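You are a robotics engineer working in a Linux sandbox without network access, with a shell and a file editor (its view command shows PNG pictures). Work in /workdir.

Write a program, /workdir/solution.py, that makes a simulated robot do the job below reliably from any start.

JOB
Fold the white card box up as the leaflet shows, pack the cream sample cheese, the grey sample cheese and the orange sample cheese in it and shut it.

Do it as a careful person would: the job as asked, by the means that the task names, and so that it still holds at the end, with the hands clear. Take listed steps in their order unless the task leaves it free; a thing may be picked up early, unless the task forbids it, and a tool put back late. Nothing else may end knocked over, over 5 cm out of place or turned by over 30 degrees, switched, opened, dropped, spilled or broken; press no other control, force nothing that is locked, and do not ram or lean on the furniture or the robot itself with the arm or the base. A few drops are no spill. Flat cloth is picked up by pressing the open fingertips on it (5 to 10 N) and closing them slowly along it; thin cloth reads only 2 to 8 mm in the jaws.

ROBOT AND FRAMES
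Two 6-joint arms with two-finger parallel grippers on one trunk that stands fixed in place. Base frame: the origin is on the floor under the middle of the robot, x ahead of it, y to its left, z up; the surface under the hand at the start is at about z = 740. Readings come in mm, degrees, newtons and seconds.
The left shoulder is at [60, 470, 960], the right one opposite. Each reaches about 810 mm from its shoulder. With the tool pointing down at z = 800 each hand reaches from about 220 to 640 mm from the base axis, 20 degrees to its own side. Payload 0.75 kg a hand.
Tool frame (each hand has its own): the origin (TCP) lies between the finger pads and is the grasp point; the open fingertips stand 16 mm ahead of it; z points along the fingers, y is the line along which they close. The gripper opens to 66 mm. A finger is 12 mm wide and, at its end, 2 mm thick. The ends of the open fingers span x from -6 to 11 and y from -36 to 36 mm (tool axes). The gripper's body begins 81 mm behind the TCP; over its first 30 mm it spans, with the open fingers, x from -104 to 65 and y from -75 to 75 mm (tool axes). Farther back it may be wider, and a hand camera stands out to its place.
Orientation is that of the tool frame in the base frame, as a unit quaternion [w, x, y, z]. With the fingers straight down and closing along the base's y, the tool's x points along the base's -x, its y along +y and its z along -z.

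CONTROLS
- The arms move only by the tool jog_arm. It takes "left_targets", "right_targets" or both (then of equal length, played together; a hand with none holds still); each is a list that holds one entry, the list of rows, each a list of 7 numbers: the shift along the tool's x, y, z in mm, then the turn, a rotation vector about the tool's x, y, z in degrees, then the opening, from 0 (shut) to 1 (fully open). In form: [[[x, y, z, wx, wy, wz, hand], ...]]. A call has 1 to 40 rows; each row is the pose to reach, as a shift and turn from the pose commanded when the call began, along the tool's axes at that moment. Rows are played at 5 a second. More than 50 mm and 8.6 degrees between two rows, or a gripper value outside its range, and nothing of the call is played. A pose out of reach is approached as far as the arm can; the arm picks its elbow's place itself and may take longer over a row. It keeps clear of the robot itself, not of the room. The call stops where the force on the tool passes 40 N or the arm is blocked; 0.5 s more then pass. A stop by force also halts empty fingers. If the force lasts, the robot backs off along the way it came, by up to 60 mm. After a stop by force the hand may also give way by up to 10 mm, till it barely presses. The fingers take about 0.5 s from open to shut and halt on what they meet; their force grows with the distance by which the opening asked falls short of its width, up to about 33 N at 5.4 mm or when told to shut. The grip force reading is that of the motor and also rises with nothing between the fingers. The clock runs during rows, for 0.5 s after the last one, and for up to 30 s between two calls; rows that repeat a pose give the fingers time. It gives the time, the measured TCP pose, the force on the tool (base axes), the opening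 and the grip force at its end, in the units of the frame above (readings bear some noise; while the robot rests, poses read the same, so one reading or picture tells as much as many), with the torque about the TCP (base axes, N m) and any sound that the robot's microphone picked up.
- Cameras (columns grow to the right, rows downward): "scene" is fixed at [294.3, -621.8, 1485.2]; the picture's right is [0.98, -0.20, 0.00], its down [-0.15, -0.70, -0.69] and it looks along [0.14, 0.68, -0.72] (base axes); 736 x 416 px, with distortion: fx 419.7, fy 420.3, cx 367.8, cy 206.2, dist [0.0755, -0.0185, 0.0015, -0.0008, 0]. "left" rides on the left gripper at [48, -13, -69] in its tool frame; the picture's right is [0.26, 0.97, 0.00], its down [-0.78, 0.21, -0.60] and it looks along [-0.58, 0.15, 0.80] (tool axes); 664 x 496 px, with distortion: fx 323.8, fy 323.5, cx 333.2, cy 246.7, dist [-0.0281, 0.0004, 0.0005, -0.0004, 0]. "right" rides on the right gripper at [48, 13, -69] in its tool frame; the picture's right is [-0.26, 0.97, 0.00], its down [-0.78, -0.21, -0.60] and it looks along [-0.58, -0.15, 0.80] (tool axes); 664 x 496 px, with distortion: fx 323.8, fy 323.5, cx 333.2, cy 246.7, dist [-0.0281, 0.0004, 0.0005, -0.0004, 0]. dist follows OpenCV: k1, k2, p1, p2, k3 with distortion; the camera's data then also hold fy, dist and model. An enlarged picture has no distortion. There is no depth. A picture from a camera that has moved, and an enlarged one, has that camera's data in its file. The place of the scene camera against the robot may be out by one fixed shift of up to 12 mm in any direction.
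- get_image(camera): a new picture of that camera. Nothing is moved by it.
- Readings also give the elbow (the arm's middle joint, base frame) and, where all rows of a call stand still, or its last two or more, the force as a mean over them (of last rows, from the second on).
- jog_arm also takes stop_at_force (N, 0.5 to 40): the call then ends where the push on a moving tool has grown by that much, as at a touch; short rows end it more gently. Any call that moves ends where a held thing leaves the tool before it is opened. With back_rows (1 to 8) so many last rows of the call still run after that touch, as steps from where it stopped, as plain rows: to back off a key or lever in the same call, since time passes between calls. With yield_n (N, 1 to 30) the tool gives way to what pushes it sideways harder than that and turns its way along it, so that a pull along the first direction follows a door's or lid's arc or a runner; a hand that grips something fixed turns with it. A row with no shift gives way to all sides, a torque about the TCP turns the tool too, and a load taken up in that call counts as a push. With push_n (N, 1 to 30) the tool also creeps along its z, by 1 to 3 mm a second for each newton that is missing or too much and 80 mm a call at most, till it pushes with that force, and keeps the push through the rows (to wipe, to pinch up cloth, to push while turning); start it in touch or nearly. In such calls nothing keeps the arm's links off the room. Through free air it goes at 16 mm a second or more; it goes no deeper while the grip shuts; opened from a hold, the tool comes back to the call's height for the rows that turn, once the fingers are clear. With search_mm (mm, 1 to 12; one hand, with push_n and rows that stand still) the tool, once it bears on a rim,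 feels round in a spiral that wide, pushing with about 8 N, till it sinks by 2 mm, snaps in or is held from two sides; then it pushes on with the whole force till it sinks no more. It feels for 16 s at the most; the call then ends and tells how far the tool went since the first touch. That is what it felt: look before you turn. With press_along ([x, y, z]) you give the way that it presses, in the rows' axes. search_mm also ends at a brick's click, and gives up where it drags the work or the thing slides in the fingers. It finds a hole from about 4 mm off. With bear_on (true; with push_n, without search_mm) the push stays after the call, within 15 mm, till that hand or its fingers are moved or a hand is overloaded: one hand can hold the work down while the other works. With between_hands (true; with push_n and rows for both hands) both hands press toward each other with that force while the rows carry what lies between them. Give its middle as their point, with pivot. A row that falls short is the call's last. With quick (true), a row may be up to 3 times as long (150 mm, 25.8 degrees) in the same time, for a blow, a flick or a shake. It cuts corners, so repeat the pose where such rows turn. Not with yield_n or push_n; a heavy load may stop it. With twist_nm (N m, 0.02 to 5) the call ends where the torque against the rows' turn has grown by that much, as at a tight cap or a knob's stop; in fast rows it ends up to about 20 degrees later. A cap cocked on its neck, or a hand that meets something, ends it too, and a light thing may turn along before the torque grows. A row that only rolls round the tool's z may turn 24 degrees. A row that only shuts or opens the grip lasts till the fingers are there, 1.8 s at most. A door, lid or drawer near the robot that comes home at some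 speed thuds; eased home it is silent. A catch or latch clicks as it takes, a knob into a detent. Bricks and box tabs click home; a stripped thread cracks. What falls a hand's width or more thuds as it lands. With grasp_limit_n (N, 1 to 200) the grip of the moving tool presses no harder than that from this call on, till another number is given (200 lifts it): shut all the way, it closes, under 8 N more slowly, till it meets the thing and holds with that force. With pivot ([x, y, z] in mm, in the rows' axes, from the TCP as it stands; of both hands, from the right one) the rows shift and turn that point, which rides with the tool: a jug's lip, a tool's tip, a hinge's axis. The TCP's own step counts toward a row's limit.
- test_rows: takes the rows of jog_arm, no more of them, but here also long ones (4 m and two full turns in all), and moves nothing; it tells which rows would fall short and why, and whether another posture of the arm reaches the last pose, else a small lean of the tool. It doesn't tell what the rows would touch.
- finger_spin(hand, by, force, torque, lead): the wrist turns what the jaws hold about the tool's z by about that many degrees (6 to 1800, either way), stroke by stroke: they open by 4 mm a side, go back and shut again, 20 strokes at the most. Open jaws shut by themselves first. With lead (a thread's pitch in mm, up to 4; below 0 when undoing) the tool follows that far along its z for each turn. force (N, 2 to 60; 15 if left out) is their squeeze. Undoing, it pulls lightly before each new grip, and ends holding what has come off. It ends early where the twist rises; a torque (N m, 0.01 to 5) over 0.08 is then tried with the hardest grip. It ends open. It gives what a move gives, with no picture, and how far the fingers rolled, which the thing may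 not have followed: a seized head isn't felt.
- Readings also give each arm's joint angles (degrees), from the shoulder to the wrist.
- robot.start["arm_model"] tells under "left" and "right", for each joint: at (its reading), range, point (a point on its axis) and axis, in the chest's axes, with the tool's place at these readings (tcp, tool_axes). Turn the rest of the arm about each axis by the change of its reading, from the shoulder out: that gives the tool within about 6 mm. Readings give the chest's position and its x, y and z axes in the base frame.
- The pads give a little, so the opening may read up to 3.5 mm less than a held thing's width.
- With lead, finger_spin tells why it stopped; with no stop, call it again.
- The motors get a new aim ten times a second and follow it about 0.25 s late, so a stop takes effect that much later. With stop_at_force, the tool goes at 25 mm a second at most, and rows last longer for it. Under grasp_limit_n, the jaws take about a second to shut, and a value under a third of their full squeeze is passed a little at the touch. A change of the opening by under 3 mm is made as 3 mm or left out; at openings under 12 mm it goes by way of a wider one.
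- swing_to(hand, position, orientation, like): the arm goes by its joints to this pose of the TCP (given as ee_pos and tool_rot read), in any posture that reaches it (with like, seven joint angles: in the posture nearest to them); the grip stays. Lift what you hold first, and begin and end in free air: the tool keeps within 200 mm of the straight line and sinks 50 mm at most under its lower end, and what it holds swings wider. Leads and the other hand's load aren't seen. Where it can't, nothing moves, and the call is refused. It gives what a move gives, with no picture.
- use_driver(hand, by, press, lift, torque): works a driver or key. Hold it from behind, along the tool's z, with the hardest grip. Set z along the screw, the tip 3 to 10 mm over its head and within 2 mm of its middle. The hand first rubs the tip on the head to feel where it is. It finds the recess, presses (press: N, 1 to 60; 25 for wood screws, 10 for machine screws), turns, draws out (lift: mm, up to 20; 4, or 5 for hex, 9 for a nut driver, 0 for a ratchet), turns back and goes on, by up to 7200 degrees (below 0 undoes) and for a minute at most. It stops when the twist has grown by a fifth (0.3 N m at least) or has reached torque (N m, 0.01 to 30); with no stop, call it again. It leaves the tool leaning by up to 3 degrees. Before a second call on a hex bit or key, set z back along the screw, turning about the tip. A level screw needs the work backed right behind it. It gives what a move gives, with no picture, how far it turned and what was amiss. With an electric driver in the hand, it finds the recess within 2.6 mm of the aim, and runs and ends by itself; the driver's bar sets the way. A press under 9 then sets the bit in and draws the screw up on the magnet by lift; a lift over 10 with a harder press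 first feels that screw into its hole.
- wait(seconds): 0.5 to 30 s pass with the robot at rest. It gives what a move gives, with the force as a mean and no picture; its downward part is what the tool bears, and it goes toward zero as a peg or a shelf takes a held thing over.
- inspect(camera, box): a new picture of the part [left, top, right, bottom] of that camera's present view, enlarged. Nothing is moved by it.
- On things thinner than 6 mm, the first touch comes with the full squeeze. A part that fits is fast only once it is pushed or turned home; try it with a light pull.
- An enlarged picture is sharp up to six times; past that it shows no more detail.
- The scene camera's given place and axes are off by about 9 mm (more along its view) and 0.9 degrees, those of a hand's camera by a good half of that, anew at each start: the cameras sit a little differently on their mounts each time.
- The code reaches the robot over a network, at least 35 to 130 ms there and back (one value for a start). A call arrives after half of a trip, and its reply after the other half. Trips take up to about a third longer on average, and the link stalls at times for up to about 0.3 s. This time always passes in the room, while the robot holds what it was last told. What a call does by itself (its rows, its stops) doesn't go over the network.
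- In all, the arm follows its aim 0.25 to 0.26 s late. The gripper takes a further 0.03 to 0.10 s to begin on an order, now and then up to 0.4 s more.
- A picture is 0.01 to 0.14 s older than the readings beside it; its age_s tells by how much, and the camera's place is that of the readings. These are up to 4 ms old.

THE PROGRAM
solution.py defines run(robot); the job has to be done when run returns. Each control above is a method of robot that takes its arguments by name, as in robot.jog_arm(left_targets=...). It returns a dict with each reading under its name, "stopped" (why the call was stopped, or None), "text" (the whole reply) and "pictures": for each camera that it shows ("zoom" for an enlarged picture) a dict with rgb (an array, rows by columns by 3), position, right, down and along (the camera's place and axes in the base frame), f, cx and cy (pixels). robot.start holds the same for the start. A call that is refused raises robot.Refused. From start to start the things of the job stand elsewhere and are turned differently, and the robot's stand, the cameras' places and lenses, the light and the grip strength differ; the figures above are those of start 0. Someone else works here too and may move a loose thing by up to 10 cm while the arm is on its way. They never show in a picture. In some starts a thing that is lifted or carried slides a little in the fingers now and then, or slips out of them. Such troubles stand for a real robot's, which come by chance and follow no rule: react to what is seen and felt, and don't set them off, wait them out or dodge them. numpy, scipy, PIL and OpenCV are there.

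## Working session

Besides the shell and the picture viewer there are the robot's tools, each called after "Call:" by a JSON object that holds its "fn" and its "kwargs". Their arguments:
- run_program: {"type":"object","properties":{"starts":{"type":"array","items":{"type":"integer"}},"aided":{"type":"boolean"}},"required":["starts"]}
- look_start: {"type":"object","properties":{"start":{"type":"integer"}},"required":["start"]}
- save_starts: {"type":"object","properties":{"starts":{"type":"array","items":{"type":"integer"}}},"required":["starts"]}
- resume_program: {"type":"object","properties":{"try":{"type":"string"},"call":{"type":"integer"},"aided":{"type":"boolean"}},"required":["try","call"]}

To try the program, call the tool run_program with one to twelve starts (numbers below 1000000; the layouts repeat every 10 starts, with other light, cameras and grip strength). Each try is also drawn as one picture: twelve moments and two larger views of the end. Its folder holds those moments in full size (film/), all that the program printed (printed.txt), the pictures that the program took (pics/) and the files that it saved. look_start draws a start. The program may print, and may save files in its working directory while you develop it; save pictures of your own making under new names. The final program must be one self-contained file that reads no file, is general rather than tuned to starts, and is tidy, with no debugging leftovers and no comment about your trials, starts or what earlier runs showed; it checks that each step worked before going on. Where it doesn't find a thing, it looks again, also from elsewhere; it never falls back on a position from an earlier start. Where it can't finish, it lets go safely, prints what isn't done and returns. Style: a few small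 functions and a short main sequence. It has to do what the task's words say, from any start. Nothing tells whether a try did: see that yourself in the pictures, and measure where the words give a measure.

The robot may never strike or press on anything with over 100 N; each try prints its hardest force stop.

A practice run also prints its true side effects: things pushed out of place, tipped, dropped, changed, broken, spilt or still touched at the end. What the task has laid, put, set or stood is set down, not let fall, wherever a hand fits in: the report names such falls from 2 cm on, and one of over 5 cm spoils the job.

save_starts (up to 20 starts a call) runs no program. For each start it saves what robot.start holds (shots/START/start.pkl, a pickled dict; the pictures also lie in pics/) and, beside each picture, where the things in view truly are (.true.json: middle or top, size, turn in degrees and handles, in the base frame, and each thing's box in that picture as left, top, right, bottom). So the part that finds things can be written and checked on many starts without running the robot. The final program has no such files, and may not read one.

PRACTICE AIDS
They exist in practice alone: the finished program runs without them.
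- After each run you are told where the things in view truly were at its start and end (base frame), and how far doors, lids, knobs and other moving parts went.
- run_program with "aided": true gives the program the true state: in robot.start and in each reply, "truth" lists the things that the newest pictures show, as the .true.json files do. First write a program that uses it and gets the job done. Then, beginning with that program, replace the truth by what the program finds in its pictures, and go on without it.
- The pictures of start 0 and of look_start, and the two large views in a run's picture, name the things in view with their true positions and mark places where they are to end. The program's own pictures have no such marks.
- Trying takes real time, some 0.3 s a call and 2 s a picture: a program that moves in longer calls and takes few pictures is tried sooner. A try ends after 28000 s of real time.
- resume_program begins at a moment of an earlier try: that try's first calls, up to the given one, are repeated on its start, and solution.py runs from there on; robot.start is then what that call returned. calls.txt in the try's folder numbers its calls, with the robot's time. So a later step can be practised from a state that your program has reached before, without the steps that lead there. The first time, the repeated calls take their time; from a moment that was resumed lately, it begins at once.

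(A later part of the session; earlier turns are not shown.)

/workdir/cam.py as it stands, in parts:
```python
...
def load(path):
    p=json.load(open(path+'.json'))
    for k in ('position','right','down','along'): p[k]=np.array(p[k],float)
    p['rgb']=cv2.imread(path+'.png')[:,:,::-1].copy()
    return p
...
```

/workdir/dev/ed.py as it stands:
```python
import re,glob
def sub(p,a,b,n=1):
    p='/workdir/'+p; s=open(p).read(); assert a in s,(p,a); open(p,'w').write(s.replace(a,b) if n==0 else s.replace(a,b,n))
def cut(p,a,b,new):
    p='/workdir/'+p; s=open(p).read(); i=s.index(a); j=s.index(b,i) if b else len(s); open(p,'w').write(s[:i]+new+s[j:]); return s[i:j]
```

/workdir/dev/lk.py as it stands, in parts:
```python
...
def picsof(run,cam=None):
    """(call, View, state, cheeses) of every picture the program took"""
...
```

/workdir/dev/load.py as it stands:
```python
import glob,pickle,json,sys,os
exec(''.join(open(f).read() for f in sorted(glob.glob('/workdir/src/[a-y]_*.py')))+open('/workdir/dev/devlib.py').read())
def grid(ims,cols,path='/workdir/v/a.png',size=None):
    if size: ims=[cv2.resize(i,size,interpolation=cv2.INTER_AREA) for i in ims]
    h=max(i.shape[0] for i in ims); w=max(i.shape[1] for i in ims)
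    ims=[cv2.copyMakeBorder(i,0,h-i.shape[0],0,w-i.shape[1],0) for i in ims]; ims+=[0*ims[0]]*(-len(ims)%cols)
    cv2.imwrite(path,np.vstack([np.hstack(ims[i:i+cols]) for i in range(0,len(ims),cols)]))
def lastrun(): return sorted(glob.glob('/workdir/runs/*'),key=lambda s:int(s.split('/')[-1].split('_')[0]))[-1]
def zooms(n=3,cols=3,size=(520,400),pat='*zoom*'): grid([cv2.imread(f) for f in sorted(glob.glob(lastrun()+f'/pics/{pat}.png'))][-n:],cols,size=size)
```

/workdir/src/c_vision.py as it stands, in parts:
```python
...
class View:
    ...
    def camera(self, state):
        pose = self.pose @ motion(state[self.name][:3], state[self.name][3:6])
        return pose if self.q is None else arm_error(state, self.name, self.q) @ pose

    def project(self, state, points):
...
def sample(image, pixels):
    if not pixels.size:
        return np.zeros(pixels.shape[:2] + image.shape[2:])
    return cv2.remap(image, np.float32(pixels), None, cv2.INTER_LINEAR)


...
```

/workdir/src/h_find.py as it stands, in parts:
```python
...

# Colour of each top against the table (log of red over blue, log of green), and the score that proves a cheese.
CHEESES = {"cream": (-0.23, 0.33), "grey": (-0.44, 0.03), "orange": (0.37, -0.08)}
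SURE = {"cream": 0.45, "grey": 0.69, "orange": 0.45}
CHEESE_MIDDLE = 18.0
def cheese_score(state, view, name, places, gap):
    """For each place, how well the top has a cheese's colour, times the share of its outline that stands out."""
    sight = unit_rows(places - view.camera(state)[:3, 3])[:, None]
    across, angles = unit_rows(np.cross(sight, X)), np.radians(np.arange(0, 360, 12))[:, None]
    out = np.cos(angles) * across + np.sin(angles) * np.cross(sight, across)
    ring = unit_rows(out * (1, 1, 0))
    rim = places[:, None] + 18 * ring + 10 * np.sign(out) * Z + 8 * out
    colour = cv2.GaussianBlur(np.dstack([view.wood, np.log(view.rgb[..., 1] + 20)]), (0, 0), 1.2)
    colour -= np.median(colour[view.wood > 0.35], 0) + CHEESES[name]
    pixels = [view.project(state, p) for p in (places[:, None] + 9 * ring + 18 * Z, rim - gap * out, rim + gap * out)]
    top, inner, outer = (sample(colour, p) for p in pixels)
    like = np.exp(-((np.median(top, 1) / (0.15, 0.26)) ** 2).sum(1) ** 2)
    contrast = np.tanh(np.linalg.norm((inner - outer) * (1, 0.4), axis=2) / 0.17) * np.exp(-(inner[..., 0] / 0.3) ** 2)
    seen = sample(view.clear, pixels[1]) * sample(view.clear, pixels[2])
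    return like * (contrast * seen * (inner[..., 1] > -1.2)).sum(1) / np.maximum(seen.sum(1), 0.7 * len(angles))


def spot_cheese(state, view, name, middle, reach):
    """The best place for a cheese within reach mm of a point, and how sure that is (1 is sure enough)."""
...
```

```bash
cd /workdir && cat src/f_stance.py src/g_fold.py
```

```text
# ---------------------------------------------------------------- holding and folding card

HOLD_FORCE = 16.0
TABLE_FRICTION = 0.3
SLIDE_SLIP = 1.12  # the fingers go this much farther than the card that they slide


class Stance:
    """A hand's attitude in a frame: fingers along -z, jaws along x, leaning toward +y by lean degrees."""

    def __init__(self, frame, lean=0.0, facing=1):
        self.frame, self.lean, self.facing = frame, lean, facing

    def aim(self, x, z, finger, opening, roll=0.0, y=0.0, push=(0, 0, 0), grip=None):
        """The outer (1) or inner (-1) fingertip at x, y, z; a roll above 0 raises the outer one."""
        axes = self.frame[:3, :3]
        hand = axes @ (turn(Y, -roll) @ turn(X, self.lean))[:3, :3]
        corner = 2.5 + 8 * np.clip(-self.facing * self.lean / 5, -1, 1)
        return Aim(apply(self.frame, (x, y, z)), -hand[:, 2], self.facing * hand[:, 0],
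                   (corner, self.facing * finger * (opening / 2 + 1), 16), opening if grip is None else grip,
                   axes @ push)

    def span(self, inner, outer, push=(0, 0)):
        """Both fingertips at given x, z."""
        x, z = np.subtract(outer, inner)
        return self.aim(*inner, -1, np.hypot(x, z) - 2, np.degrees(np.arctan2(z, x)), 0, (push[0], 0, push[1]))


def crease_frame(state, name):
    """Frame on a panel's crease where that lies on the table: x along the unfolded panel, z up."""
    _, point, axis, _ = PANELS[name]
    frame = motion(point)
    frame[:3, :3] = np.column_stack([np.cross(Z, axis), -axis, Z])
    return box_pose(state) @ frame


def on_arc(angle, radius, behind=0.0):
    """Place in a crease frame of a point behind the outer face of a panel at this angle."""
    a = np.radians(angle)
    return radius * np.cos(a) + behind * np.sin(a), radius * np.sin(a) - behind * np.cos(a)


def pressing(side, point, force=0.0, drag=(0, 0, 0)):
    """Nearly shut fingertips on a point, pressing down; the hand leans as far as its reach needs."""
    reach = np.linalg.norm((point - SHOULDER[side])[:2])
    axes = leaning(side, point, np.interp(reach, (590, 690), (15, 45))).pose[:3, :3]
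    return Aim(point, axes[:, 2], axes[:, 1], (10.5, 0, 16), 8, np.add(drag, (0, 0, -force)))


def slide_box(rig, goal, spots, force=10.0):
    """Press both hands on the card and slide it over the table to goal (x, y, yaw), sideways first."""
    start = rig.state["box"]
    change = np.r_[goal[:2], start[2:5], goal[2]] - start

    def at(side, part, height=0.0):
        box = start + SLIDE_SLIP * change * [part ** 2, part * (2 - part), 0, 0, 0, part ** 2]
        return apply(box_pose({"box": box}), (*spots[side], HALF_CARD + height))

    def dragging(side, part):
        way = unit(at(side, part + 0.2) - at(side, part))
        digging = way @ unit(at(side, part) - SHOULDER[side])
        return pressing(side, at(side, part), force * (1 - 0.35 * digging), TABLE_FRICTION * force * way)

    rig.move(**{side: [pressing(side, at(side, 0, h)) for h in (90, 15)] for side in SIDES})
    glance(rig)
    rig.move(50, **{side: [pressing(side, at(side, 0), f) for f in (0, force / 2, force)] for side in SIDES})
    rig.move(70, **{side: [dragging(side, part) for part in np.linspace(0, 1, 7)] for side in SIDES})
    rig.move(70, **{side: [pressing(side, at(side, 1, h), f)
                           for h, f in ((0, force), (0, force / 2), (0, 0), (15, 0), (90, 0))] for side in SIDES})
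    rig.state["box"] = start + change


def drag_box(rig, goal):
    """Take the box by its locked front wall and draw it over the table to goal (x, y, yaw)."""
    def aim(box, height, opening):
        return Stance(crease_frame(dict(rig.state, box=box), "front"), -18).aim(-3.5, height, 0, opening)

    start = rig.state["box"]
    end = np.r_[goal[:2], start[2:5], goal[2]]
    rig.move(options={"grasp_limit_n": 12}, left=[aim(start, height, 28) for height in (130, 68)])
    glance(rig)
    rig.move(60, left=[aim(start, 30, 28)] + [aim(start, 30, 0)] * 6)
    rig.move(60, left=[aim(start + (end - start) * part, 30, 0) for part in np.linspace(0, 1, 6)])
    rig.move(80, left=[aim(end, height, 26) for height in (30, 30, 30, 70, 130)])
    rig.state["box"] = end


class Hold:
    """One hand that pins the card to the table while the other works."""

    def __init__(self, rig, side, spot, lean=35, facing=1, force=HOLD_FORCE, run_in=0, roll=0):
        self.rig, self.side, self.force, self.run_in, self.roll = rig, side, force, run_in, roll
        self.stance = Stance(box_pose(rig.state) @ motion((*spot, HALF_CARD)), -OUTWARD[side] * lean, facing)

    def aim(self, height=0.0, share=1.0, drag=(0, 0, 0), short=0.0):
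        aim = self.stance.aim(0, height, -np.sign(self.roll), 8, self.roll, OUTWARD[self.side] * short)
        aim.push = np.add(drag, (0, 0, -self.force * share))
        return aim

    def above(self):
        return self.aim(100, 0, short=50 + self.run_in)

    def __enter__(self):
        self.rig.move(**{self.side: [self.above(), self.aim(10, 0, short=self.run_in)]})
        glance(self.rig)
        self.rig.move(50, **{self.side: [self.aim(8, 0)] + [self.aim(0, share) for share in (0, 0.5, 1)]})
        return self

    def __exit__(self, failure, *_):
        if failure is None:
            self.rig.move(150, **{self.side: [self.aim(0, 0.5), self.aim(0, 0), self.aim(8, 0), self.aim(10, 0, short=self.run_in), self.above()]})

    def against(self, speed, side, aims, options=None):
        """Move the other hand, and take up the sideways push that it gives."""
        self.rig.move(speed, options, **{side: aims, self.side: [self.aim(drag=aim.push * [-0.7, -0.7, 0]) for aim in aims]})


def pry_up(hold, side, stance, length, y, force, roll=24):
    """Pin the card beside a crease with one finger, and lift the panel's edge with the other till it stays up."""
    def aim(turned, width, z=HALF_CARD, press=0.0, shove=0.0, grip=None):
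        return stance.aim(pin, z + max(turned, 0) / 20, -1, width, turned, y, shove * inward - press * Z, grip)

    def span(turned):
        return -pin * np.cos(np.radians(turned)) + np.sqrt(length ** 2 - (pin * np.sin(np.radians(turned))) ** 2)

    rig, pin = hold.rig, max(length - 62, -16)
    inward = unit((apply(np.linalg.inv(stance.frame), hold.stance.frame[:3, 3]) - (length, y, 0)) * (1, 1, 0))
    rig.move(**{side: [aim(0, FULL_OPENING, 70)]})
    for level in (-2.3, -2.3, -3, -1.7, -3, -2.3):
        rig.move(options={"grasp_limit_n": 14}, **{side: [aim(level, FULL_OPENING, 14)]})
        rig.move(40, **{side: [aim(level, FULL_OPENING, press=share * force) for share in (0, 0.5, 1)]})
        hold.against(40, side, [aim(level - i / 20, span(0), press=force, shove=2 * i, grip=0) for i in (1, 2, 3)])
        hold.against(60, side, [aim(turned, span(turned), press=force * np.interp(turned, (22, 33), (1, 0.6)),
                                    shove=np.interp(turned, (12, 30), (7, 3)), grip=0)
                                for turned in np.arange(1, roll, 3.2)])
        width = rig.reading[side + "_gripper_width"]
        held = width > length * 0.6 and rig.reading[side + "_finger_force"] > 4
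        hold.against(80, side, [aim(roll, span(roll), press=force / 2, grip=0), aim(roll, span(roll) + 4),
                                aim(roll, span(roll) + 4, 14), aim(roll / 2, FULL_OPENING, 45)])
        if held:
            return
    raise Failed("the edge of a panel could not be lifted")


def crease_push(angle, radius, stiffness):
    """The force in a crease frame that holds a panel at this angle."""
    force = stiffness * np.radians(6 + 0.45 * angle) * 1000 / radius
    return -force * np.sin(np.radians(angle)), 0, force * np.cos(np.radians(angle))


class Sweep:
    """A fingertip that gets under the lifted edge of a panel and carries it round its crease."""

    def __init__(self, rig, side, stance, length, y, start, rolls=(-12, -12), stiffness=0.24, knuckle=0.0):
        self.rig, self.side, self.stance, self.length, self.y = rig, side, stance, length, y
        self.start, self.rolls, self.stiffness, self.knuckle = start, rolls, stiffness, knuckle

    def aim(self, angle, clear=0.0):
        roll = np.interp(angle, (self.start, 50), self.rolls)
        ramp = np.radians(min(5 - roll, 90 - angle))
        overlap = np.interp(angle, (self.start, 60), (self.length * np.sin(np.radians(self.start)) - 1.5, 13))
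        x, z = np.sum([on_arc(0.42 * angle, self.knuckle), on_arc(angle, self.length - self.knuckle, HALF_CARD + clear),
                       (-overlap * np.sin(ramp) - np.interp(angle, (self.start, 70), (4, 0)), -overlap * np.cos(ramp))], 0)
        return self.stance.aim(x, z, 1, np.interp(angle, (40, 100, 125), (62, 26, 13)), roll, self.y,
                               crease_push(angle, self.length - 8, self.stiffness * (clear == 0)))

    def beyond(self, height, short=10.0, press=0.0):
        return self.stance.aim(self.length + short, height, 1, 62, self.rolls[0], self.y, (0, 0, -press))

    def carry(self, hold, top):
        self.rig.move(options={"grasp_limit_n": 200}, **{self.side: [self.beyond(60), self.beyond(20)]})
        self.rig.move(50, **{self.side: [self.beyond(1), self.beyond(1, press=2), self.beyond(1, -2, 2)]})
        hold.against(70, self.side, [self.aim(angle) for angle in np.linspace(self.start, top, 2 + top // 11)])

    def leave(self, top):
        back = [self.aim(angle, 6) for angle in np.linspace(top - 10, top / 2, 5)]
        self.rig.move(120, **{self.side: back + [self.stance.aim(self.length + 5, 85, 1, 26, self.rolls[1], self.y)]})


def fold_ear(hold, side, s, end, pinch):
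    """Swing an ear in with one finger and pinch it toward its wall, so that it springs back to a right angle."""
    frame = box_pose(hold.rig.state) @ motion((s * 76.5, end * 78.4, 0), (0, 0, 90 - 90 * s))
    stance = Stance(frame, -s * end * 42, s)

    def aim(inner, along, z, outer, push=(0, 0)):
        return stance.aim(inner, z, -1, outer - inner, 0, s * end * along, (push[0], s * end * push[1], 0))

    hold.rig.move(**{side: [aim(33, 50, 75, 41), aim(33, 50, 17, 41)]})
    hold.against(80, side, [aim(20, 50, 18, 38), aim(-5, 45, 20, 34, (-0.8, -0.4)), aim(-25, 30, 23, 32, (-0.7, -1.2)),
                            aim(-35, 9, 25, 28, (0, -2)), aim(-33, -12, 24, 14, (1, -2.2)), aim(-23, -25, 22, 3, (0, -1.7))])
    hold.against(60, side, [aim(1 - pinch, -31, 22, 1, (-1, -0.5))] * 4)
    hold.against(80, side, [aim(-23, -25, 22, 1.5, (-1, -1)), aim(-29, -16, 28, 1.5, (-0.7, -1))])
    hold.against(80, side, [aim(-29, -12, 55, 2), aim(-30, 20, 85, 10)])


def on_roll(wall, curl, radius):
    """Place in the front crease's frame of a point on the inner wall's outer face."""
    return np.sum([on_arc(wall, 49), on_arc(wall + min(curl - 15, 90), 7), on_arc(wall + curl, radius, HALF_CARD)], 0)


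def lift_hook(hold, hook):
    """Take the hook between the fingers and lift the front wall off the table with it."""
    stance = Stance(crease_frame(hold.rig.state, "front"), -22, 1)

    def aim(wall, opening, height=26, lift=0.0):
        x, z = np.add(on_arc(wall, 49), on_arc(hook + wall / 2, height))
        return stance.aim(x + 1, z, 0, opening, hook - 90 + wall / 2, 0, (0, 0, lift))

    hold.rig.move(left=[aim(0, 56, 90), aim(0, 56)])
    hold.rig.move(left=[aim(0, 0)] * 3)
    hold.against(60, "left", [aim(wall, 0, lift=4) for wall in (5, 15, 27, 40)])
    hold.rig.robot.wait(seconds=4)
    hold.against(80, "left", [aim(28, 0), aim(20, 0), aim(18, 50), aim(14, 50, 80)])


def behind_front(frame, angle, clear=(0, 0)):
    """The outer finger high behind the front wall at this angle, so that the hook can pass under the inner one."""
    x, z = on_arc(angle, np.interp(angle, (30, 60), (39, 45)), HALF_CARD)
    push = np.add(crease_push(angle, 40, 0.24 * min(1, 65 / angle)), (0, 0, -2 * (angle > 60))) * (not any(clear))
    roll = np.interp(angle, (20, 45), (-55, -49))
    return Stance(frame).aim(x + clear[0], max(z, 6) + clear[1], 1, FULL_OPENING, roll, 0, push)


def raise_front(hold, frame, start, top):
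    gap = np.interp(start, (10, 45), (16, 10))
    hold.rig.move(left=[behind_front(frame, start, (gap + x, z)) for x, z in ((24, 80), (8, 35), (2, 6))])
    hold.rig.move(60, left=[behind_front(frame, start, (x, 0)) for x in (gap, 4)])
    angles = np.linspace(start + 12, top, int(top - start) // 11)
    hold.against(60, "left", [behind_front(frame, angle) for angle in angles])


def leave_front(rig, frame):
    rig.move(80, left=[behind_front(frame, angle, (3, 0)) for angle in (75, 60, 45)]
             + [behind_front(frame, 40, clear) for clear in ((20, 6), (50, 60))])


def roll_over(hold, frame):
    """One finger keeps the front wall upright, while the other presses the inner wall down past the ears."""
    rig, bias, height = hold.rig, 0.0, 0.0
    for curl, radius, inward, down in ((62, 30, 3.5, 0), (82, 30, 2.5, 2), (100, 30, 1, 3), (115, 31, 0, 4),
                                       (130, 33, 0, 5), (145, 34, 0, 4), (160, 35, 0, 3)):
        x, z = on_roll(87, curl, radius)
        stance = Stance(frame, np.interp(curl, (82, 130), (0, -14)))
        for _ in range(5):
            drop = max(z - 39, min(height, z + 12) - 39, 0)
            aim = stance.aim(x, z, -1, np.hypot(3 - x, drop), -np.degrees(np.arctan2(drop, 3 - x)), 0,
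                             (bias - inward, 0, -down))
            hold.against(40, "left", [aim])
            if curl < 115 and rig.reading["left_finger_force"] > 12:
                raise Failed("the inner wall's edge is caught in the fingers")
            reached, _, height = apply(np.linalg.inv(frame) @ rig.pose("left"), aim.tip)
            blocked = curl >= 115 and height > 46
            bias = np.clip(bias - 0.3 * (reached - x) + 1.5 * blocked, -3, 4)
            if not blocked:
                break
        else:
            raise Failed("the inner wall is stuck on the ears")


def lock_front(rig, stance):
    """Pinch the double wall and rock it: leaning out lifts the tabs over the floor, leaning in drives them home."""
    def aim(roll, width=10, press=0.0):
        return stance.aim(1 - width / 2, 14, 0, 0, roll, 0, (0, 0, -press))

    rig.move(40, left=[aim(2, 18)] * 5)
    if rig.reading["left_gripper_width"] > 28:
        raise Failed("the inner wall is not down")
    clicks = 0
    for out in (-9, -6, -11, -6, -9):
        rig.move(40, left=[aim(roll, 12) for roll in (0, out / 3, out * 2 / 3, out, out, -4, -4)])
        clicks += rig.reading["text"].count("click")
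        rig.move(40, left=[aim(roll, 10, press) for roll, press in ((-1, 3), (2, 7), (5, 11), (8, 13), (8, 13))])
        clicks += rig.reading["text"].count("click")
        if clicks >= 2:
            break
    rig.move(80, left=[aim(0), stance.aim(-4, 14, 0, 30), stance.aim(-4, 70, 0, 30), stance.aim(-4, 70, 0, 4)])
    rig.move(40, left=[stance.aim(-4, z, 0, 4, 0, 0, (0, 0, -press))
                       for z, press in ((70, 0), (70, 0), (58, 0), (51, 7), (51, 14), (51, 14), (51, 5), (70, 0))])


def on_flap(frame, wall, clear=(0, 0)):
    """The outer finger on the outside of the standing flap, with back wall and lid in line at this angle."""
    x, z = np.add(on_arc(wall, 202), on_arc(wall + 68, 20, HALF_CARD)) + clear
    return Stance(frame, 0, -1).aim(x, z, 1, FULL_OPENING, np.interp(wall, (0, 90), (-45, -30)))


# ---------------------------------------------------------------- the folding steps

def bend_panel(hold, name, length, y, s, top, dwell, stiffness):
    """Lift a panel at the far (1) or near (-1) side, or the flap (0), with the right hand and hold it overbent."""
    rig, facing = hold.rig, s or -1
    pry_lean, force, lean = {1: (4, 18, 30), -1: (0, 12, -8), 0: (0, 12, 0)}[s]
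    if fold(rig.state, name) < 9:
        pry_up(hold, "right", Stance(crease_frame(rig.state, name), pry_lean, facing), length, y, force)
        rig.state = with_folds(rig.state, {name: 18})
        glance(rig)
    sweep = Sweep(rig, "right", Stance(crease_frame(rig.state, name), lean, facing), length, y, 12, stiffness=stiffness)
    sweep.carry(hold, top)
    rig.robot.wait(seconds=dwell)
    sweep.leave(top)


def raise_side(rig, s):
    with Hold(rig, "left", (0, 45), 35, -1) as hold:
        bend_panel(hold, ("side", s), 49.5, -50 * s, s, 148 + 2 * s, 30, 0.24)


def turn_back_ear(rig, s):
    with Hold(rig, "left", (0, 45), 35, -1) as hold:
        fold_ear(hold, "right", s, -1, 7)


def turn_front_ear(rig, s):
    with Hold(rig, "right", (0, -25), 20) as hold:
        fold_ear(hold, "left", s, 1, 22)


def curl_front(rig):
    """Fold rim and inner wall back over the front wall while that lies flat, so that they stay as a hook."""
    if fold(rig.state, "rim") + fold(rig.state, "inner") < 5:
        with Hold(rig, "right", (0, -25), 20) as hold:
            pry_up(hold, "left", Stance(crease_frame(rig.state, "rim"), -24), 54.1, -12, 10, roll=34)
        rig.state = with_folds(rig.state, {"rim": 10, "inner": 8})
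        glance(rig)
    sweep = Sweep(rig, "left", Stance(crease_frame(rig.state, "rim")), 55, -58, 9, (-31, -42), 0.13, 7)
    rig.move(left=[sweep.beyond(60)])
    with Hold(rig, "right", (0, 89), 35, force=13, run_in=30) as hold:
        sweep.carry(hold, 135)
        rig.robot.wait(seconds=10)
        sweep.leave(135)


def lift_front(rig):
    """Bring the front wall up against the ears, and leave it standing off the table."""
    with Hold(rig, "right", (0, -15), 25) as hold:
        if fold(rig.state, "front") < 10:
            lift_hook(hold, fold(rig.state, "rim") + fold(rig.state, "inner"))
            rig.state = with_folds(rig.state, {"front": 12})
            glance(rig)
        frame = crease_frame(rig.state, "front")
        raise_front(hold, frame, 8, 91)
        rig.robot.wait(seconds=10)
        leave_front(rig, frame)


def close_front(rig):
    """Roll the inner wall over the ears and click its tabs home."""
    with Hold(rig, "right", (0, -108), 20) as hold:
        frame = crease_frame(rig.state, "front")
        raise_front(hold, frame, min(fold(rig.state, "front") - 5, 48), 87)
        roll_over(hold, frame)
        lock_front(rig, Stance(frame, -14))


def bend_wing(rig, s):
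    with Hold(rig, "left", (0, -155), 30, -1, roll=20) as hold:
        bend_panel(hold, ("wing", s), 42, -245 * s, s, 160, 4, 0.2)


def bend_flap(rig):
    with Hold(rig, "left", (0, -155), 30, -1, roll=20) as hold:
        bend_panel(hold, "flap", 41.7, 0, 0, 96, 2, 0.13)


def raise_back(rig):
    """Carry the lid up by its flap till the back wall stands against the ears."""
    with Hold(rig, "left", (0, 15), 24, -1):
        frame = crease_frame(rig.state, "back")
        rig.move(right=[on_flap(frame, 0, clear) for clear in ((60, 70), (40, 10), (22, -3))])
        rig.move(60, right=[on_flap(frame, 0)])
        rig.move(120, right=[on_flap(frame, wall) for wall in range(10, 101, 10)])
        rig.robot.wait(seconds=15)
        rig.move(150, right=[on_flap(frame, wall) for wall in range(90, 41, -12)])
        rig.move(150, right=[on_flap(frame, 42, (10, 60))])
```

```bash
cd /workdir && cat src/h_pack.py src/i_shut.py src/y_main.py; cat dev/t33.py; cat mk.py
```

```text
# ---------------------------------------------------------------- packing the cheeses

CHEESE_GRIP = 4.0
PLACES = dict(zip(CHEESES, ((-31, -28, 0), (31, -28, 0), (0, 26, -85))))  # x, y, hand's heading, in the box frame


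class Stand:
    """Where a cheese stands, and from which heading the left hand takes it there."""

    def __init__(self, point, heading=None):
        away = point - SHOULDER["left"]
        self.point, self.heading = point, np.degrees(np.arctan2(away[1], away[0])) if heading is None else heading

    def aim(self, lean, height=0.0, opening=None, back=0.0):
        axes = (turn(Z, self.heading) @ turn(Y, -lean))[:3, :3]
        return Aim(self.point + (20 + height) * Z, -axes[:, 2], axes[:, 1], (2.5, 0, 9 + back), opening)

    def least_lean(self, rig):
        spare = motion(10 * unit((self.point - SHOULDER["left"]) * (1, 1, 0)))
        for lean in range(6, 61, 2):
            if all(rig.solve("left", spare @ self.aim(lean, height).pose) is not None for height in (0, 70)):
                return lean
        raise Failed("a cheese is out of reach")


def place_in_box(rig, name):
    x, y, heading = PLACES[name]
    return Stand(apply(box_pose(rig.state), (x, y, HALF_CARD)), rig.state["box"][5] + heading)


def stand_at(rig, name, place):
    """How to take a cheese at this place: in the box, with the fingers clear of the walls and the packed ones."""
    def room(heading):
        fingers = inside + np.outer((1, -1), turn(Z, heading)[:2, 1] * 38)
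        packed = [PLACES[other][:2] for other in list(PLACES)[:list(PLACES).index(name)]]
        return min([62 - abs(fingers).max()] + [np.linalg.norm(fingers - p, axis=1).min() - 32 for p in packed])

    inside = apply(np.linalg.inv(box_pose(rig.state)), place)[:2]
    if abs(inside).max() > 75:
        return Stand(place)
    return Stand(place, rig.state["box"][5] + max(range(-105, 16, 15), key=room))


def reach_cheese(rig, name, place, least_lean):
    """Bring the open fingers just over a cheese, until two looks agree on its place; gives stand and lean."""
    for _ in range(6):
        stand = stand_at(rig, name, place)
        lean = max(stand.least_lean(rig), least_lean)
        rig.move(options={"grasp_limit_n": CHEESE_GRIP}, left=[stand.aim(lean, 15, FULL_OPENING, 35 + lean / 2)])
        seen, sure = spot_cheese(rig.state, rig.view("left"), name, place, 108)
        if sure < 1:
            rig.move(left=[stand.aim(lean, 70, FULL_OPENING, 35)])
            seen = find_cheese(rig, name, [place[:2]])
        elif np.linalg.norm(seen - place) < 4:
            return Stand(seen, stand.heading), lean
        place = seen
    raise Failed(f"the {name} cheese does not stay in its place")


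def check_grip(rig):
    if rig.reading["stopped"] or not 40 < rig.reading["left_gripper_width"] < 58:
        raise Failed("no cheese is in the fingers")


def carry_cheese(rig, name, place, end):
    """Take a cheese gently by its rind and set it down at another stand."""
    start, lean = reach_cheese(rig, name, place, end.least_lean(rig) - 4)
    end_lean = max(end.least_lean(rig), lean - 6)
    rig.move(80, left=[start.aim(lean, 0, None, 25)] + [start.aim(lean)] * 2 + [start.aim(lean, 0, 0)] * 8)
    check_grip(rig)
    rig.move(120, left=[start.aim(lean, 66), end.aim(end_lean, 63)])
    check_grip(rig)
    rig.move(60, left=[end.aim(end_lean, height) for height in (8, 2, 0)])
    rig.move(80, left=[end.aim(end_lean, 0, 58)] * 3)
    rig.move(80, left=[end.aim(end_lean, 70, 58)])


def is_packed(rig, name, views):
    """Whether a picture of the box shows this cheese at its place."""
    point = place_in_box(rig, name).point
    return any(spot_cheese(rig.state, view, name, point, 6)[1] > 0.8 for view in views)


def make_room(rig):
    """Set aside any cheese that stands where the left hand has to work."""
    places = {name: find_cheese(rig, name) for name in CHEESES}
    spots = [np.array([x, y, TABLE_Z]) for x in range(370, 561, 10) for y in (250, 280, 310)]
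    for name, place in places.items():
        if place[0] < 570 and place[1] < 205:
            places[name] = max(spots, key=lambda p: min(np.linalg.norm(p - q) for q in places.values()))
            carry_cheese(rig, name, place, Stand(places[name]))


# ---------------------------------------------------------------- shutting the lid

AJAR = 151  # degrees by which the lid has turned in all while its flap is folded in


def on_lid(angle, radius):
    """Place in the back crease's frame of a fingertip on the lid, which has turned so far in all."""
    return np.add(on_arc(min(angle, 90), 49), on_arc(angle, radius, HALF_CARD + 1))


def before_front(front, clear=0.0, height=41.0, push=0.0):
    return front.aim(2.5 + clear, height, -1, 8, -52, 0, (-push, 0, 0))


def behind_lid(back, angle, forward, down):
    """One finger on the lid and one behind the back wall."""
    return back.span(on_lid(angle, 52), (2.5, 40), (-forward, -down))


def felt_lid_angle(rig, back):
    """How far the lid has turned, by where the finger on it has got to."""
    tip = back.aim(0, 0, -1, rig.reading["right_gripper_width"]).tip
    x, _, z = apply(np.linalg.inv(back.frame) @ rig.pose("right"), tip)
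    return np.degrees(np.arctan2(z - 49, x)) % 360 + 2


def lower_lid(rig, back, front):
    """Push the lid over from behind, while the left hand keeps the box from sliding."""
    rig.move(options={"grasp_limit_n": 200}, left=[before_front(front, 40, 120), before_front(front, 14)],
             right=[back.aim(x, z, -1, 8, -70) for x, z in ((240, 170), (230, 75), (160, 65))])
    glance(rig)
    pushes = []
    for angle, radius, roll, opening, force in (
            (32, 135, -70, 8, 0), (50, 115, -66, 8, 0.4), (70, 88, -60, 8, 0.9), (90, 62, -54, 24, 1.5),
            (105, 48, -46, 48, 3), (120, 47, -38, 66, 3.5), (135, 48, -32, 66, 3.5), (AJAR - 2, 50, -30, 66, 3)):
        push = -force * np.sin(np.radians(angle)), 0, force * np.cos(np.radians(angle))
        pushes.append(back.aim(*on_lid(angle, radius), -1, opening, roll, 0, push))
    rig.move(70, left=[before_front(front, push=0.6 * np.hypot(*aim.push[:2])) for aim in pushes], right=pushes)
    rig.move(30, left=[before_front(front, push=4)] * 3, right=[behind_lid(back, AJAR, 5, 2)] * 3)


def tuck_flap(rig, back, front):
    """With the right hand behind the box, fold the flap in with the left and draw it down behind the front wall."""
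    def tucking(upper, short=0.0, push=0.0):
        return front.span(upper, (2.5 + short, 40 + min(short, 25) * 0.6), (-push, 0))

    def against_flap(bent):
        x, z = on_lid(lid, 153) + on_arc(lid + bent, 29, HALF_CARD + 1)
        return -163 - x, z

    rig.move(80, left=[before_front(front, 5), before_front(front, 45), tucking((45, 105), 60)],
             right=[behind_lid(back, AJAR, 0, 1.5)] * 3)
    lid, flap = np.clip(felt_lid_angle(rig, back), 148, 160), min(fold(rig.state, "flap"), 55)
    rig.move(80, left=[tucking(np.add(against_flap(flap - 22), (dx, 0)), 30 + dx) for dx in (25, 0)])
    rig.move(30, left=[tucking(against_flap(bent), short, push) for bent, short, push in
                       ((flap, 22, 0), (72, 13, 1.5), (86, 5, 3), (lid - 55, 0, 5), (lid - 52, 0, 7))],
             right=[behind_lid(back, AJAR, forward, 1) for forward in (0, 1, 3, 5, 7)])
    rig.move(30, left=[tucking((x, z), 0, 7) for x, z in ((-15, 78), (-15, 68), (-14, 58))],
             right=[behind_lid(back, angle, 7, down) for angle, down in ((158, 2), (164, 2.5), (169, 3))])
    rig.move(40, left=[tucking((-13 + short, 57 + min(short, 22)), short, push)
                       for short, push in ((0, 6), (4, 3), (10, 0), (30, 0))],
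             right=[behind_lid(back, angle, forward, down)
                    for angle, forward, down in ((170, 5, 6), (172, 2, 8), (175, 0, 10), (179, 0, 11))])


def shut_lid(rig):
    back, front = Stance(crease_frame(rig.state, "back"), 0, -1), Stance(crease_frame(rig.state, "front"))
    lower_lid(rig, back, front)
    tuck_flap(rig, back, front)
    rig.state = with_folds(rig.state, {"flap": 85})
    rig.robot.wait(seconds=10)
    rig.move(60, right=[behind_lid(back, 179, 0, 3), back.span((-48, 62), (8, 46)), back.span((-30, 130), (26, 114))],
             left=[before_front(front, clear, height) for clear, height in ((35, 60), (40, 80), (50, 140))])


# ---------------------------------------------------------------- the job

TRIES = 6
WORK_X, WORK_YAW = 402.0, 3.0

# Where the box lies for a step (its y), and how it is brought there.
FLAT = (-75, partial(slide_box, spots={"left": (0, 50), "right": (0, -200)}))
HOOKED = (-75, partial(slide_box, spots={"left": (0, -25), "right": (0, -230)}))
LOCKED = (35, drag_box)

# What to do, where, the usual angles of its panels afterwards, and the range that their sum has to lie in.
FOLDING = (
    *((partial(raise_side, s=s), FLAT, {("side", s): 86}, (76, 105)) for s in (1, -1)),
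    *((partial(turn_back_ear, s=s), FLAT, {("back ear", s): 90}, (75, 115)) for s in (-1, 1)),
    *((partial(turn_front_ear, s=s), FLAT, {("front ear", s): 82}, (68, 110)) for s in (-1, 1)),
    (curl_front, FLAT, {"rim": 63, "inner": 12}, (50, 125)),
    (lift_front, HOOKED, {"front": 49}, (28, 95)),
    (close_front, HOOKED, {"front": 89, "rim": 90, "inner": 90}, (252, 295)),
    *((partial(bend_wing, s=s), LOCKED, {("wing", s): 94}, (83, 120)) for s in (1, -1)),
    (bend_flap, LOCKED, {"flap": 56}, (35, 85)),
    (raise_back, LOCKED, {"back": 40}, (22, 95)),
)
SHUTTING = (shut_lid, LOCKED, {"back": 88, "lid": 94}, (178, 192))


def keep_trying(rig, action, trouble):
    for _ in range(TRIES):
        with one_try(rig):
            return action(rig)
    raise Failed(trouble)


def place_box(rig, y, bring, slack=1.0):
    """Bring the box to where both hands can work on it, unless it is there."""
    for _ in range(4):
        x_now, y_now, yaw = rig.state["box"][[0, 1, 5]]
        if max(abs(x_now - WORK_X) / 11, abs(y_now - y) / 14, abs(yaw - WORK_YAW + 1) / 6.5) < slack:
            return
        bring(rig, (WORK_X, y, WORK_YAW))
        survey(rig)


def fold_step(rig, action, place, usual, limits):
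    for attempt in range(TRIES):
        with one_try(rig):
            place_box(rig, *place, 0.7 if attempt else 1)
            action(rig)
        survey(rig, usual)
        if limits[0] <= sum(fold(rig.state, name) for name in usual) <= limits[1]:
            return
    raise Failed(f"these panels are not folded: {list(usual)}")


def pack_cheese(rig, name):
    """A cheese that has slipped from the fingers is picked up and set down anew, wherever it fell."""
    for _ in range(TRIES):
        set_down = False
        with one_try(rig):
            place_box(rig, *LOCKED, 2)
            carry_cheese(rig, name, find_cheese(rig, name), place_in_box(rig, name))
            set_down = True
        if is_packed(rig, name, survey(rig)) and set_down:
            return
    raise Failed(f"the {name} cheese is not in the box")


def run(robot):
    rig = Rig(robot)
    to_do = ["folding the box", *(f"packing the {name} cheese" for name in CHEESES), "shutting the box"]
    try:
        keep_trying(rig, calibrate, "the flat box was not found")
        keep_trying(rig, make_room, "the cheeses were not found, or are in the way")
        survey(rig)
        for step in FOLDING:
            fold_step(rig, *step)
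        to_do.pop(0)
        for name in CHEESES:
            pack_cheese(rig, name)
            to_do.pop(0)
        fold_step(rig, *SHUTTING)
        print("The box is folded, packed and shut.")
    except (Failed, robot.Refused) as why:
        let_go(rig)
        print(f"Not done: {', '.join(to_do)} ({why}).")
exec(open('/workdir/dev/lk.py').read())
def tex(st,v,p):
    g=np.log(v.rgb[...,1]+20); t=abs(cv2.GaussianBlur(g,(0,0),.8)-cv2.GaussianBlur(g,(0,0),2))
    P=np.array([(x,y,z) for x in(-12,-6,0,6,12) for y in (-12,-6,0,6,12) for z in (14,24,34)])+p
    return np.median(sample(t,v.project(st,P)[None]))
for f in sorted(sum([glob.glob(f'runs/{r}/look*') for r in sys.argv[1:]],[])):
    d=pickle.load(open(f,'rb'))
    if d[4].get('back',0)<20 or d[4].get('lid',0)>20: continue
    vs,st,ex,true,tc,after=loadl(f)
    R=type('R',(),{'state':after}); out=f[5:].replace('_start','s').replace('/look_',':')[:-4]
    for k in CHEESES:
        p=place_in_box(R,k).point; there=np.linalg.norm(np.array(tc[k])[:2]-p[:2])<20
        out+=f' | {k[0]}{"+" if there else "-"} '+' '.join(f'{spot_cheese(after,v,k,p,6)[1]:.2f}' for v in vs)
        if k=='grey': out+=' tex '+' '.join(f'{tex(after,v,p)*1000:.0f}' for v in vs)
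    print(out)
#!/usr/bin/env python3
"""mk.py experiment.py [checkpoint.pkl]: build a practice solution.py"""
import sys,glob,pickle,base64,zlib
s=''.join(open(f).read() for f in sorted(glob.glob('/workdir/src/[a-y]_*.py')))+open('/workdir/dev/devlib.py').read()
if len(sys.argv)>2:
    exec(open('/workdir/dev/getck.py').read()); d=getck(sys.argv[2])
    s+='\nBLOB=%r\n'%base64.b64encode(zlib.compress(pickle.dumps(d))).decode(); print('resume at call',d['n'])
else: s+='\nBLOB=None\n'
s+=open(sys.argv[1]).read()
compile(s,'solution.py','exec'); open('/workdir/solution.py','w').write(s)
```

```bash
cd /workdir && ls runs | tail -40 && df -h /workdir | tail -1 && cat > dev/t43.py <<'EOF'
exec(open('/workdir/dev/lk.py').read())
# collect views in which a cheese is in view of the left camera -> cache
out=[]
for r in sorted(glob.glob('runs/06[1-4]_start*')):
    for n,mk,st,tc in picsof(r,'left'):
        if not tc: continue
        v=mk()
        eye=v.camera(st)[:3,3]
        for k,c in tc.items():
            c=np.array(c,float)
            if abs(c[2]-758)>6: continue
            px=v.project(st,c[None])[0]
            if not (30<px[0]<630 and 30<px[1]<470): continue
            if (c-eye)@v.camera(st)[:3,2]<30: continue
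            ring=np.array([(9*np.cos(a),9*np.sin(a),18) for a in np.arange(0,6.3,.3)])+c
            P=v.project(st,ring)[None]
            if sample(v.clear,P).mean()<.9: continue
            col=cv2.GaussianBlur(np.dstack([v.wood,np.log(v.rgb[...,1]+20)]),(0,0),1.2)
            col-=np.median(col[v.wood>0.35],0)
            t=np.median(sample(col,P)[0],0)
            out.append((r[5:],n,k,np.linalg.norm(c-eye),*t,c[1]))
pickle.dump(out,open('dev/t43.pkl','wb'))
for k in CHEESES:
    for lo,hi in ((0,200),(200,600)):
        a=np.array([o[4:6] for o in out if o[2]==k and lo<o[3]<hi and o[6]>150])
        if len(a): print(k,lo,hi,len(a),'wood',np.percentile(a[:,0],[0,5,50,95,100]).round(2),'green',np.percentile(a[:,1],[0,5,50,95,100]).round(2))
EOF
time python3 dev/t43.py
```

```text
050_start0
051_start0
052_start0
053_start0
054_start0
055_start0
056_start0
057_start8
058_start13
058_start15
058_start17
059_start1
059_start2
059_start4
059_start6
059_start7
059_start9
060_start3
061_start1
061_start10
061_start14
061_start16
061_start18
061_start19
061_start2
061_start3
061_start5
061_start7
062_start0
063_start0
064_start20
064_start21
064_start22
064_start23
064_start24
064_start25
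064_start26
064_start27
064_start28
064_start29
/dev/vda        252G  6.8G   75G   9% /
cream 0 200 21 wood [-0.25 -0.24 -0.23 -0.2  -0.19] green [0.   0.08 0.22 0.32 0.34]
cream 200 600 331 wood [-0.37 -0.26 -0.24 -0.2  -0.02] green [-0.1   0.19  0.31  0.35  0.46]
grey 0 200 22 wood [-0.47 -0.47 -0.45 -0.44 -0.44] green [-0.21 -0.2  -0.04  0.07  0.12]
grey 200 600 449 wood [-0.47 -0.46 -0.44 -0.41 -0.4 ] green [-0.1  -0.05  0.02  0.09  0.19]
orange 0 200 44 wood [0.31 0.32 0.34 0.37 0.37] green [-0.44 -0.42 -0.27 -0.04  0.  ]
orange 200 600 482 wood [0.32 0.35 0.37 0.39 0.4 ] green [-0.17 -0.13 -0.07 -0.02  0.2 ]
real	1m21.527s
user	1m17.111s
sys	0m2.608s
```

```bash
cd /workdir && python3 - <<'EOF'
exec(open('dev/ed.py').read())
sub('src/h_find.py','''# Colour of each top against the table (log of red over blue, log of green), and the score that proves a cheese.
CHEESES = {"cream": (-0.23, 0.33), "grey": (-0.44, 0.03), "orange": (0.37, -0.08)}
''','''# Colour of each top against the table (log of red over blue, log of green), its spread, and the score that proves it.
CHEESES = {"cream": (-0.23, 0.24), "grey": (-0.44, 0.0), "orange": (0.36, -0.2)}
SPREAD = {"cream": (0.15, 0.36), "grey": (0.15, 0.28), "orange": (0.15, 0.5)}
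''')
sub('src/h_find.py','/ (0.15, 0.26)) **','/ SPREAD[name]) **')
EOF
cat > dev/t44.py <<'EOF'
exec(open('/workdir/dev/lk.py').read())
rows=pickle.load(open('dev/t43.pkl','rb'))
want={(r,n):k for r,n,k,d,w,g,y in rows if d<200}
res={k:[] for k in CHEESES}
for r in sorted({r for r,n in want}):
    for n,mk,st,tc in picsof('runs/'+r,'left'):
        if (r,n) in want:
            k=want[r,n]; v=mk(); c=np.array(tc[k]); p,s=spot_cheese(st,v,k,c+(3,-2,0),108)
            res[k].append((r[1:3]+'s'+r.split('start')[1],n,round(float(np.linalg.norm((p-c)[:2])),1),round(float(s),2)))
for k in res: print(k,' '.join(f'{a}:{b} {c}mm {d} |' for a,b,c,d in res[k]))
EOF
time python3 dev/t44.py
```

```text
cream 61s1:495 1.0mm 1.81 | 61s10:548 2.0mm 1.87 | 61s14:651 7.1mm 1.86 | 61s19:534 1.0mm 1.96 | 61s3:508 4.0mm 1.88 | 61s3:510 4.1mm 1.92 | 61s5:537 1.4mm 1.88 | 64s21:616 13.2mm 1.62 | 64s21:618 2.2mm 1.41 | 64s21:620 1.0mm 1.47 | 64s22:521 11.2mm 1.74 | 64s23:532 5.4mm 1.75 | 64s23:534 4.1mm 1.79 | 64s24:598 7.0mm 1.9 | 64s25:625 1.0mm 1.87 | 64s29:545 0.0mm 1.95 |
grey 61s10:569 4.0mm 1.36 | 61s14:670 6.0mm 1.38 | 61s18:542 4.1mm 1.35 | 61s18:544 4.1mm 1.36 | 61s19:553 1.0mm 1.4 | 61s2:520 8.1mm 1.35 | 61s2:539 10.3mm 1.41 | 61s3:529 4.0mm 1.41 | 61s5:558 1.0mm 1.4 | 64s22:540 11.2mm 1.38 | 64s23:553 5.1mm 1.38 | 64s24:617 6.1mm 1.33 | 64s25:656 1.4mm 1.39 | 64s26:557 4.5mm 1.41 | 64s27:519 5.4mm 1.39 | 64s28:514 4.1mm 1.41 | 64s28:516 4.5mm 1.41 | 64s29:564 0.0mm 1.42 | 64s29:586 1.0mm 1.42 |
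orange 61s1:514 2.0mm 2.07 | 61s1:516 2.0mm 2.09 | 61s1:535 2.8mm 2.1 | 61s1:537 3.6mm 2.1 | 61s1:555 12.4mm 0.68 | 61s10:588 3.6mm 2.1 | 61s10:606 5.4mm 0.81 | 61s14:689 2.2mm 2.14 | 61s14:707 73.5mm 0.52 | 61s18:523 4.1mm 2.04 | 61s18:563 4.0mm 2.09 | 61s18:581 4.5mm 2.1 | 61s18:599 5.1mm 0.58 | 61s19:572 2.2mm 2.08 | 61s19:590 2.8mm 0.49 | 61s2:558 10.3mm 2.13 | 61s2:560 10.3mm 2.13 | 61s2:578 14.4mm 0.95 | 61s3:548 4.1mm 2.1 | 61s3:550 4.1mm 2.12 | 61s3:568 12.0mm 0.31 | 61s5:577 1.0mm 2.1 | 61s5:579 1.4mm 2.11 | 61s5:597 8.5mm 0.57 | 64s21:641 3.0mm 2.07 | 64s21:660 3.6mm 2.09 | 64s21:665 4.5mm 2.11 | 64s21:683 3.6mm 0.54 | 64s22:559 10.3mm 2.09 | 64s22:561 9.4mm 2.09 | 64s22:566 10.3mm 2.06 | 64s22:571 10.3mm 2.08 | 64s22:573 9.4mm 2.08 | 64s22:578 9.4mm 2.03 | 64s22:599 10.3mm 2.09 | 64s22:601 9.4mm 2.08 | 64s22:619 59.5mm 0.15 | 64s24:636 3.2mm 2.14 | 64s24:654 16.1mm 0.43 | 64s25:685 2.0mm 2.12 | 64s25:703 4.1mm 0.59 | 64s26:536 1.0mm 2.12 | 64s26:576 2.2mm 2.13 | 64s26:594 4.5mm 0.81 | 64s27:500 7.6mm 2.13 | 64s27:538 7.6mm 2.08 | 64s27:543 6.7mm 2.06 | 64s27:548 6.7mm 2.04 | 64s27:553 6.7mm 2.05 | 64s27:558 6.7mm 2.04 | 64s27:563 6.7mm 2.06 | 64s27:584 7.2mm 2.06 | 64s27:589 6.7mm 2.03 | 64s27:594 6.7mm 2.09 | 64s27:612 4.5mm 0.62 | 64s28:495 3.6mm 1.96 | 64s28:535 4.2mm 2.11 | 64s28:553 8.2mm 0.78 | 64s29:605 1.0mm 2.12 | 64s29:623 5.8mm 0.74 |
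real	0m8.745s
user	0m8.531s
sys	0m0.392s
```

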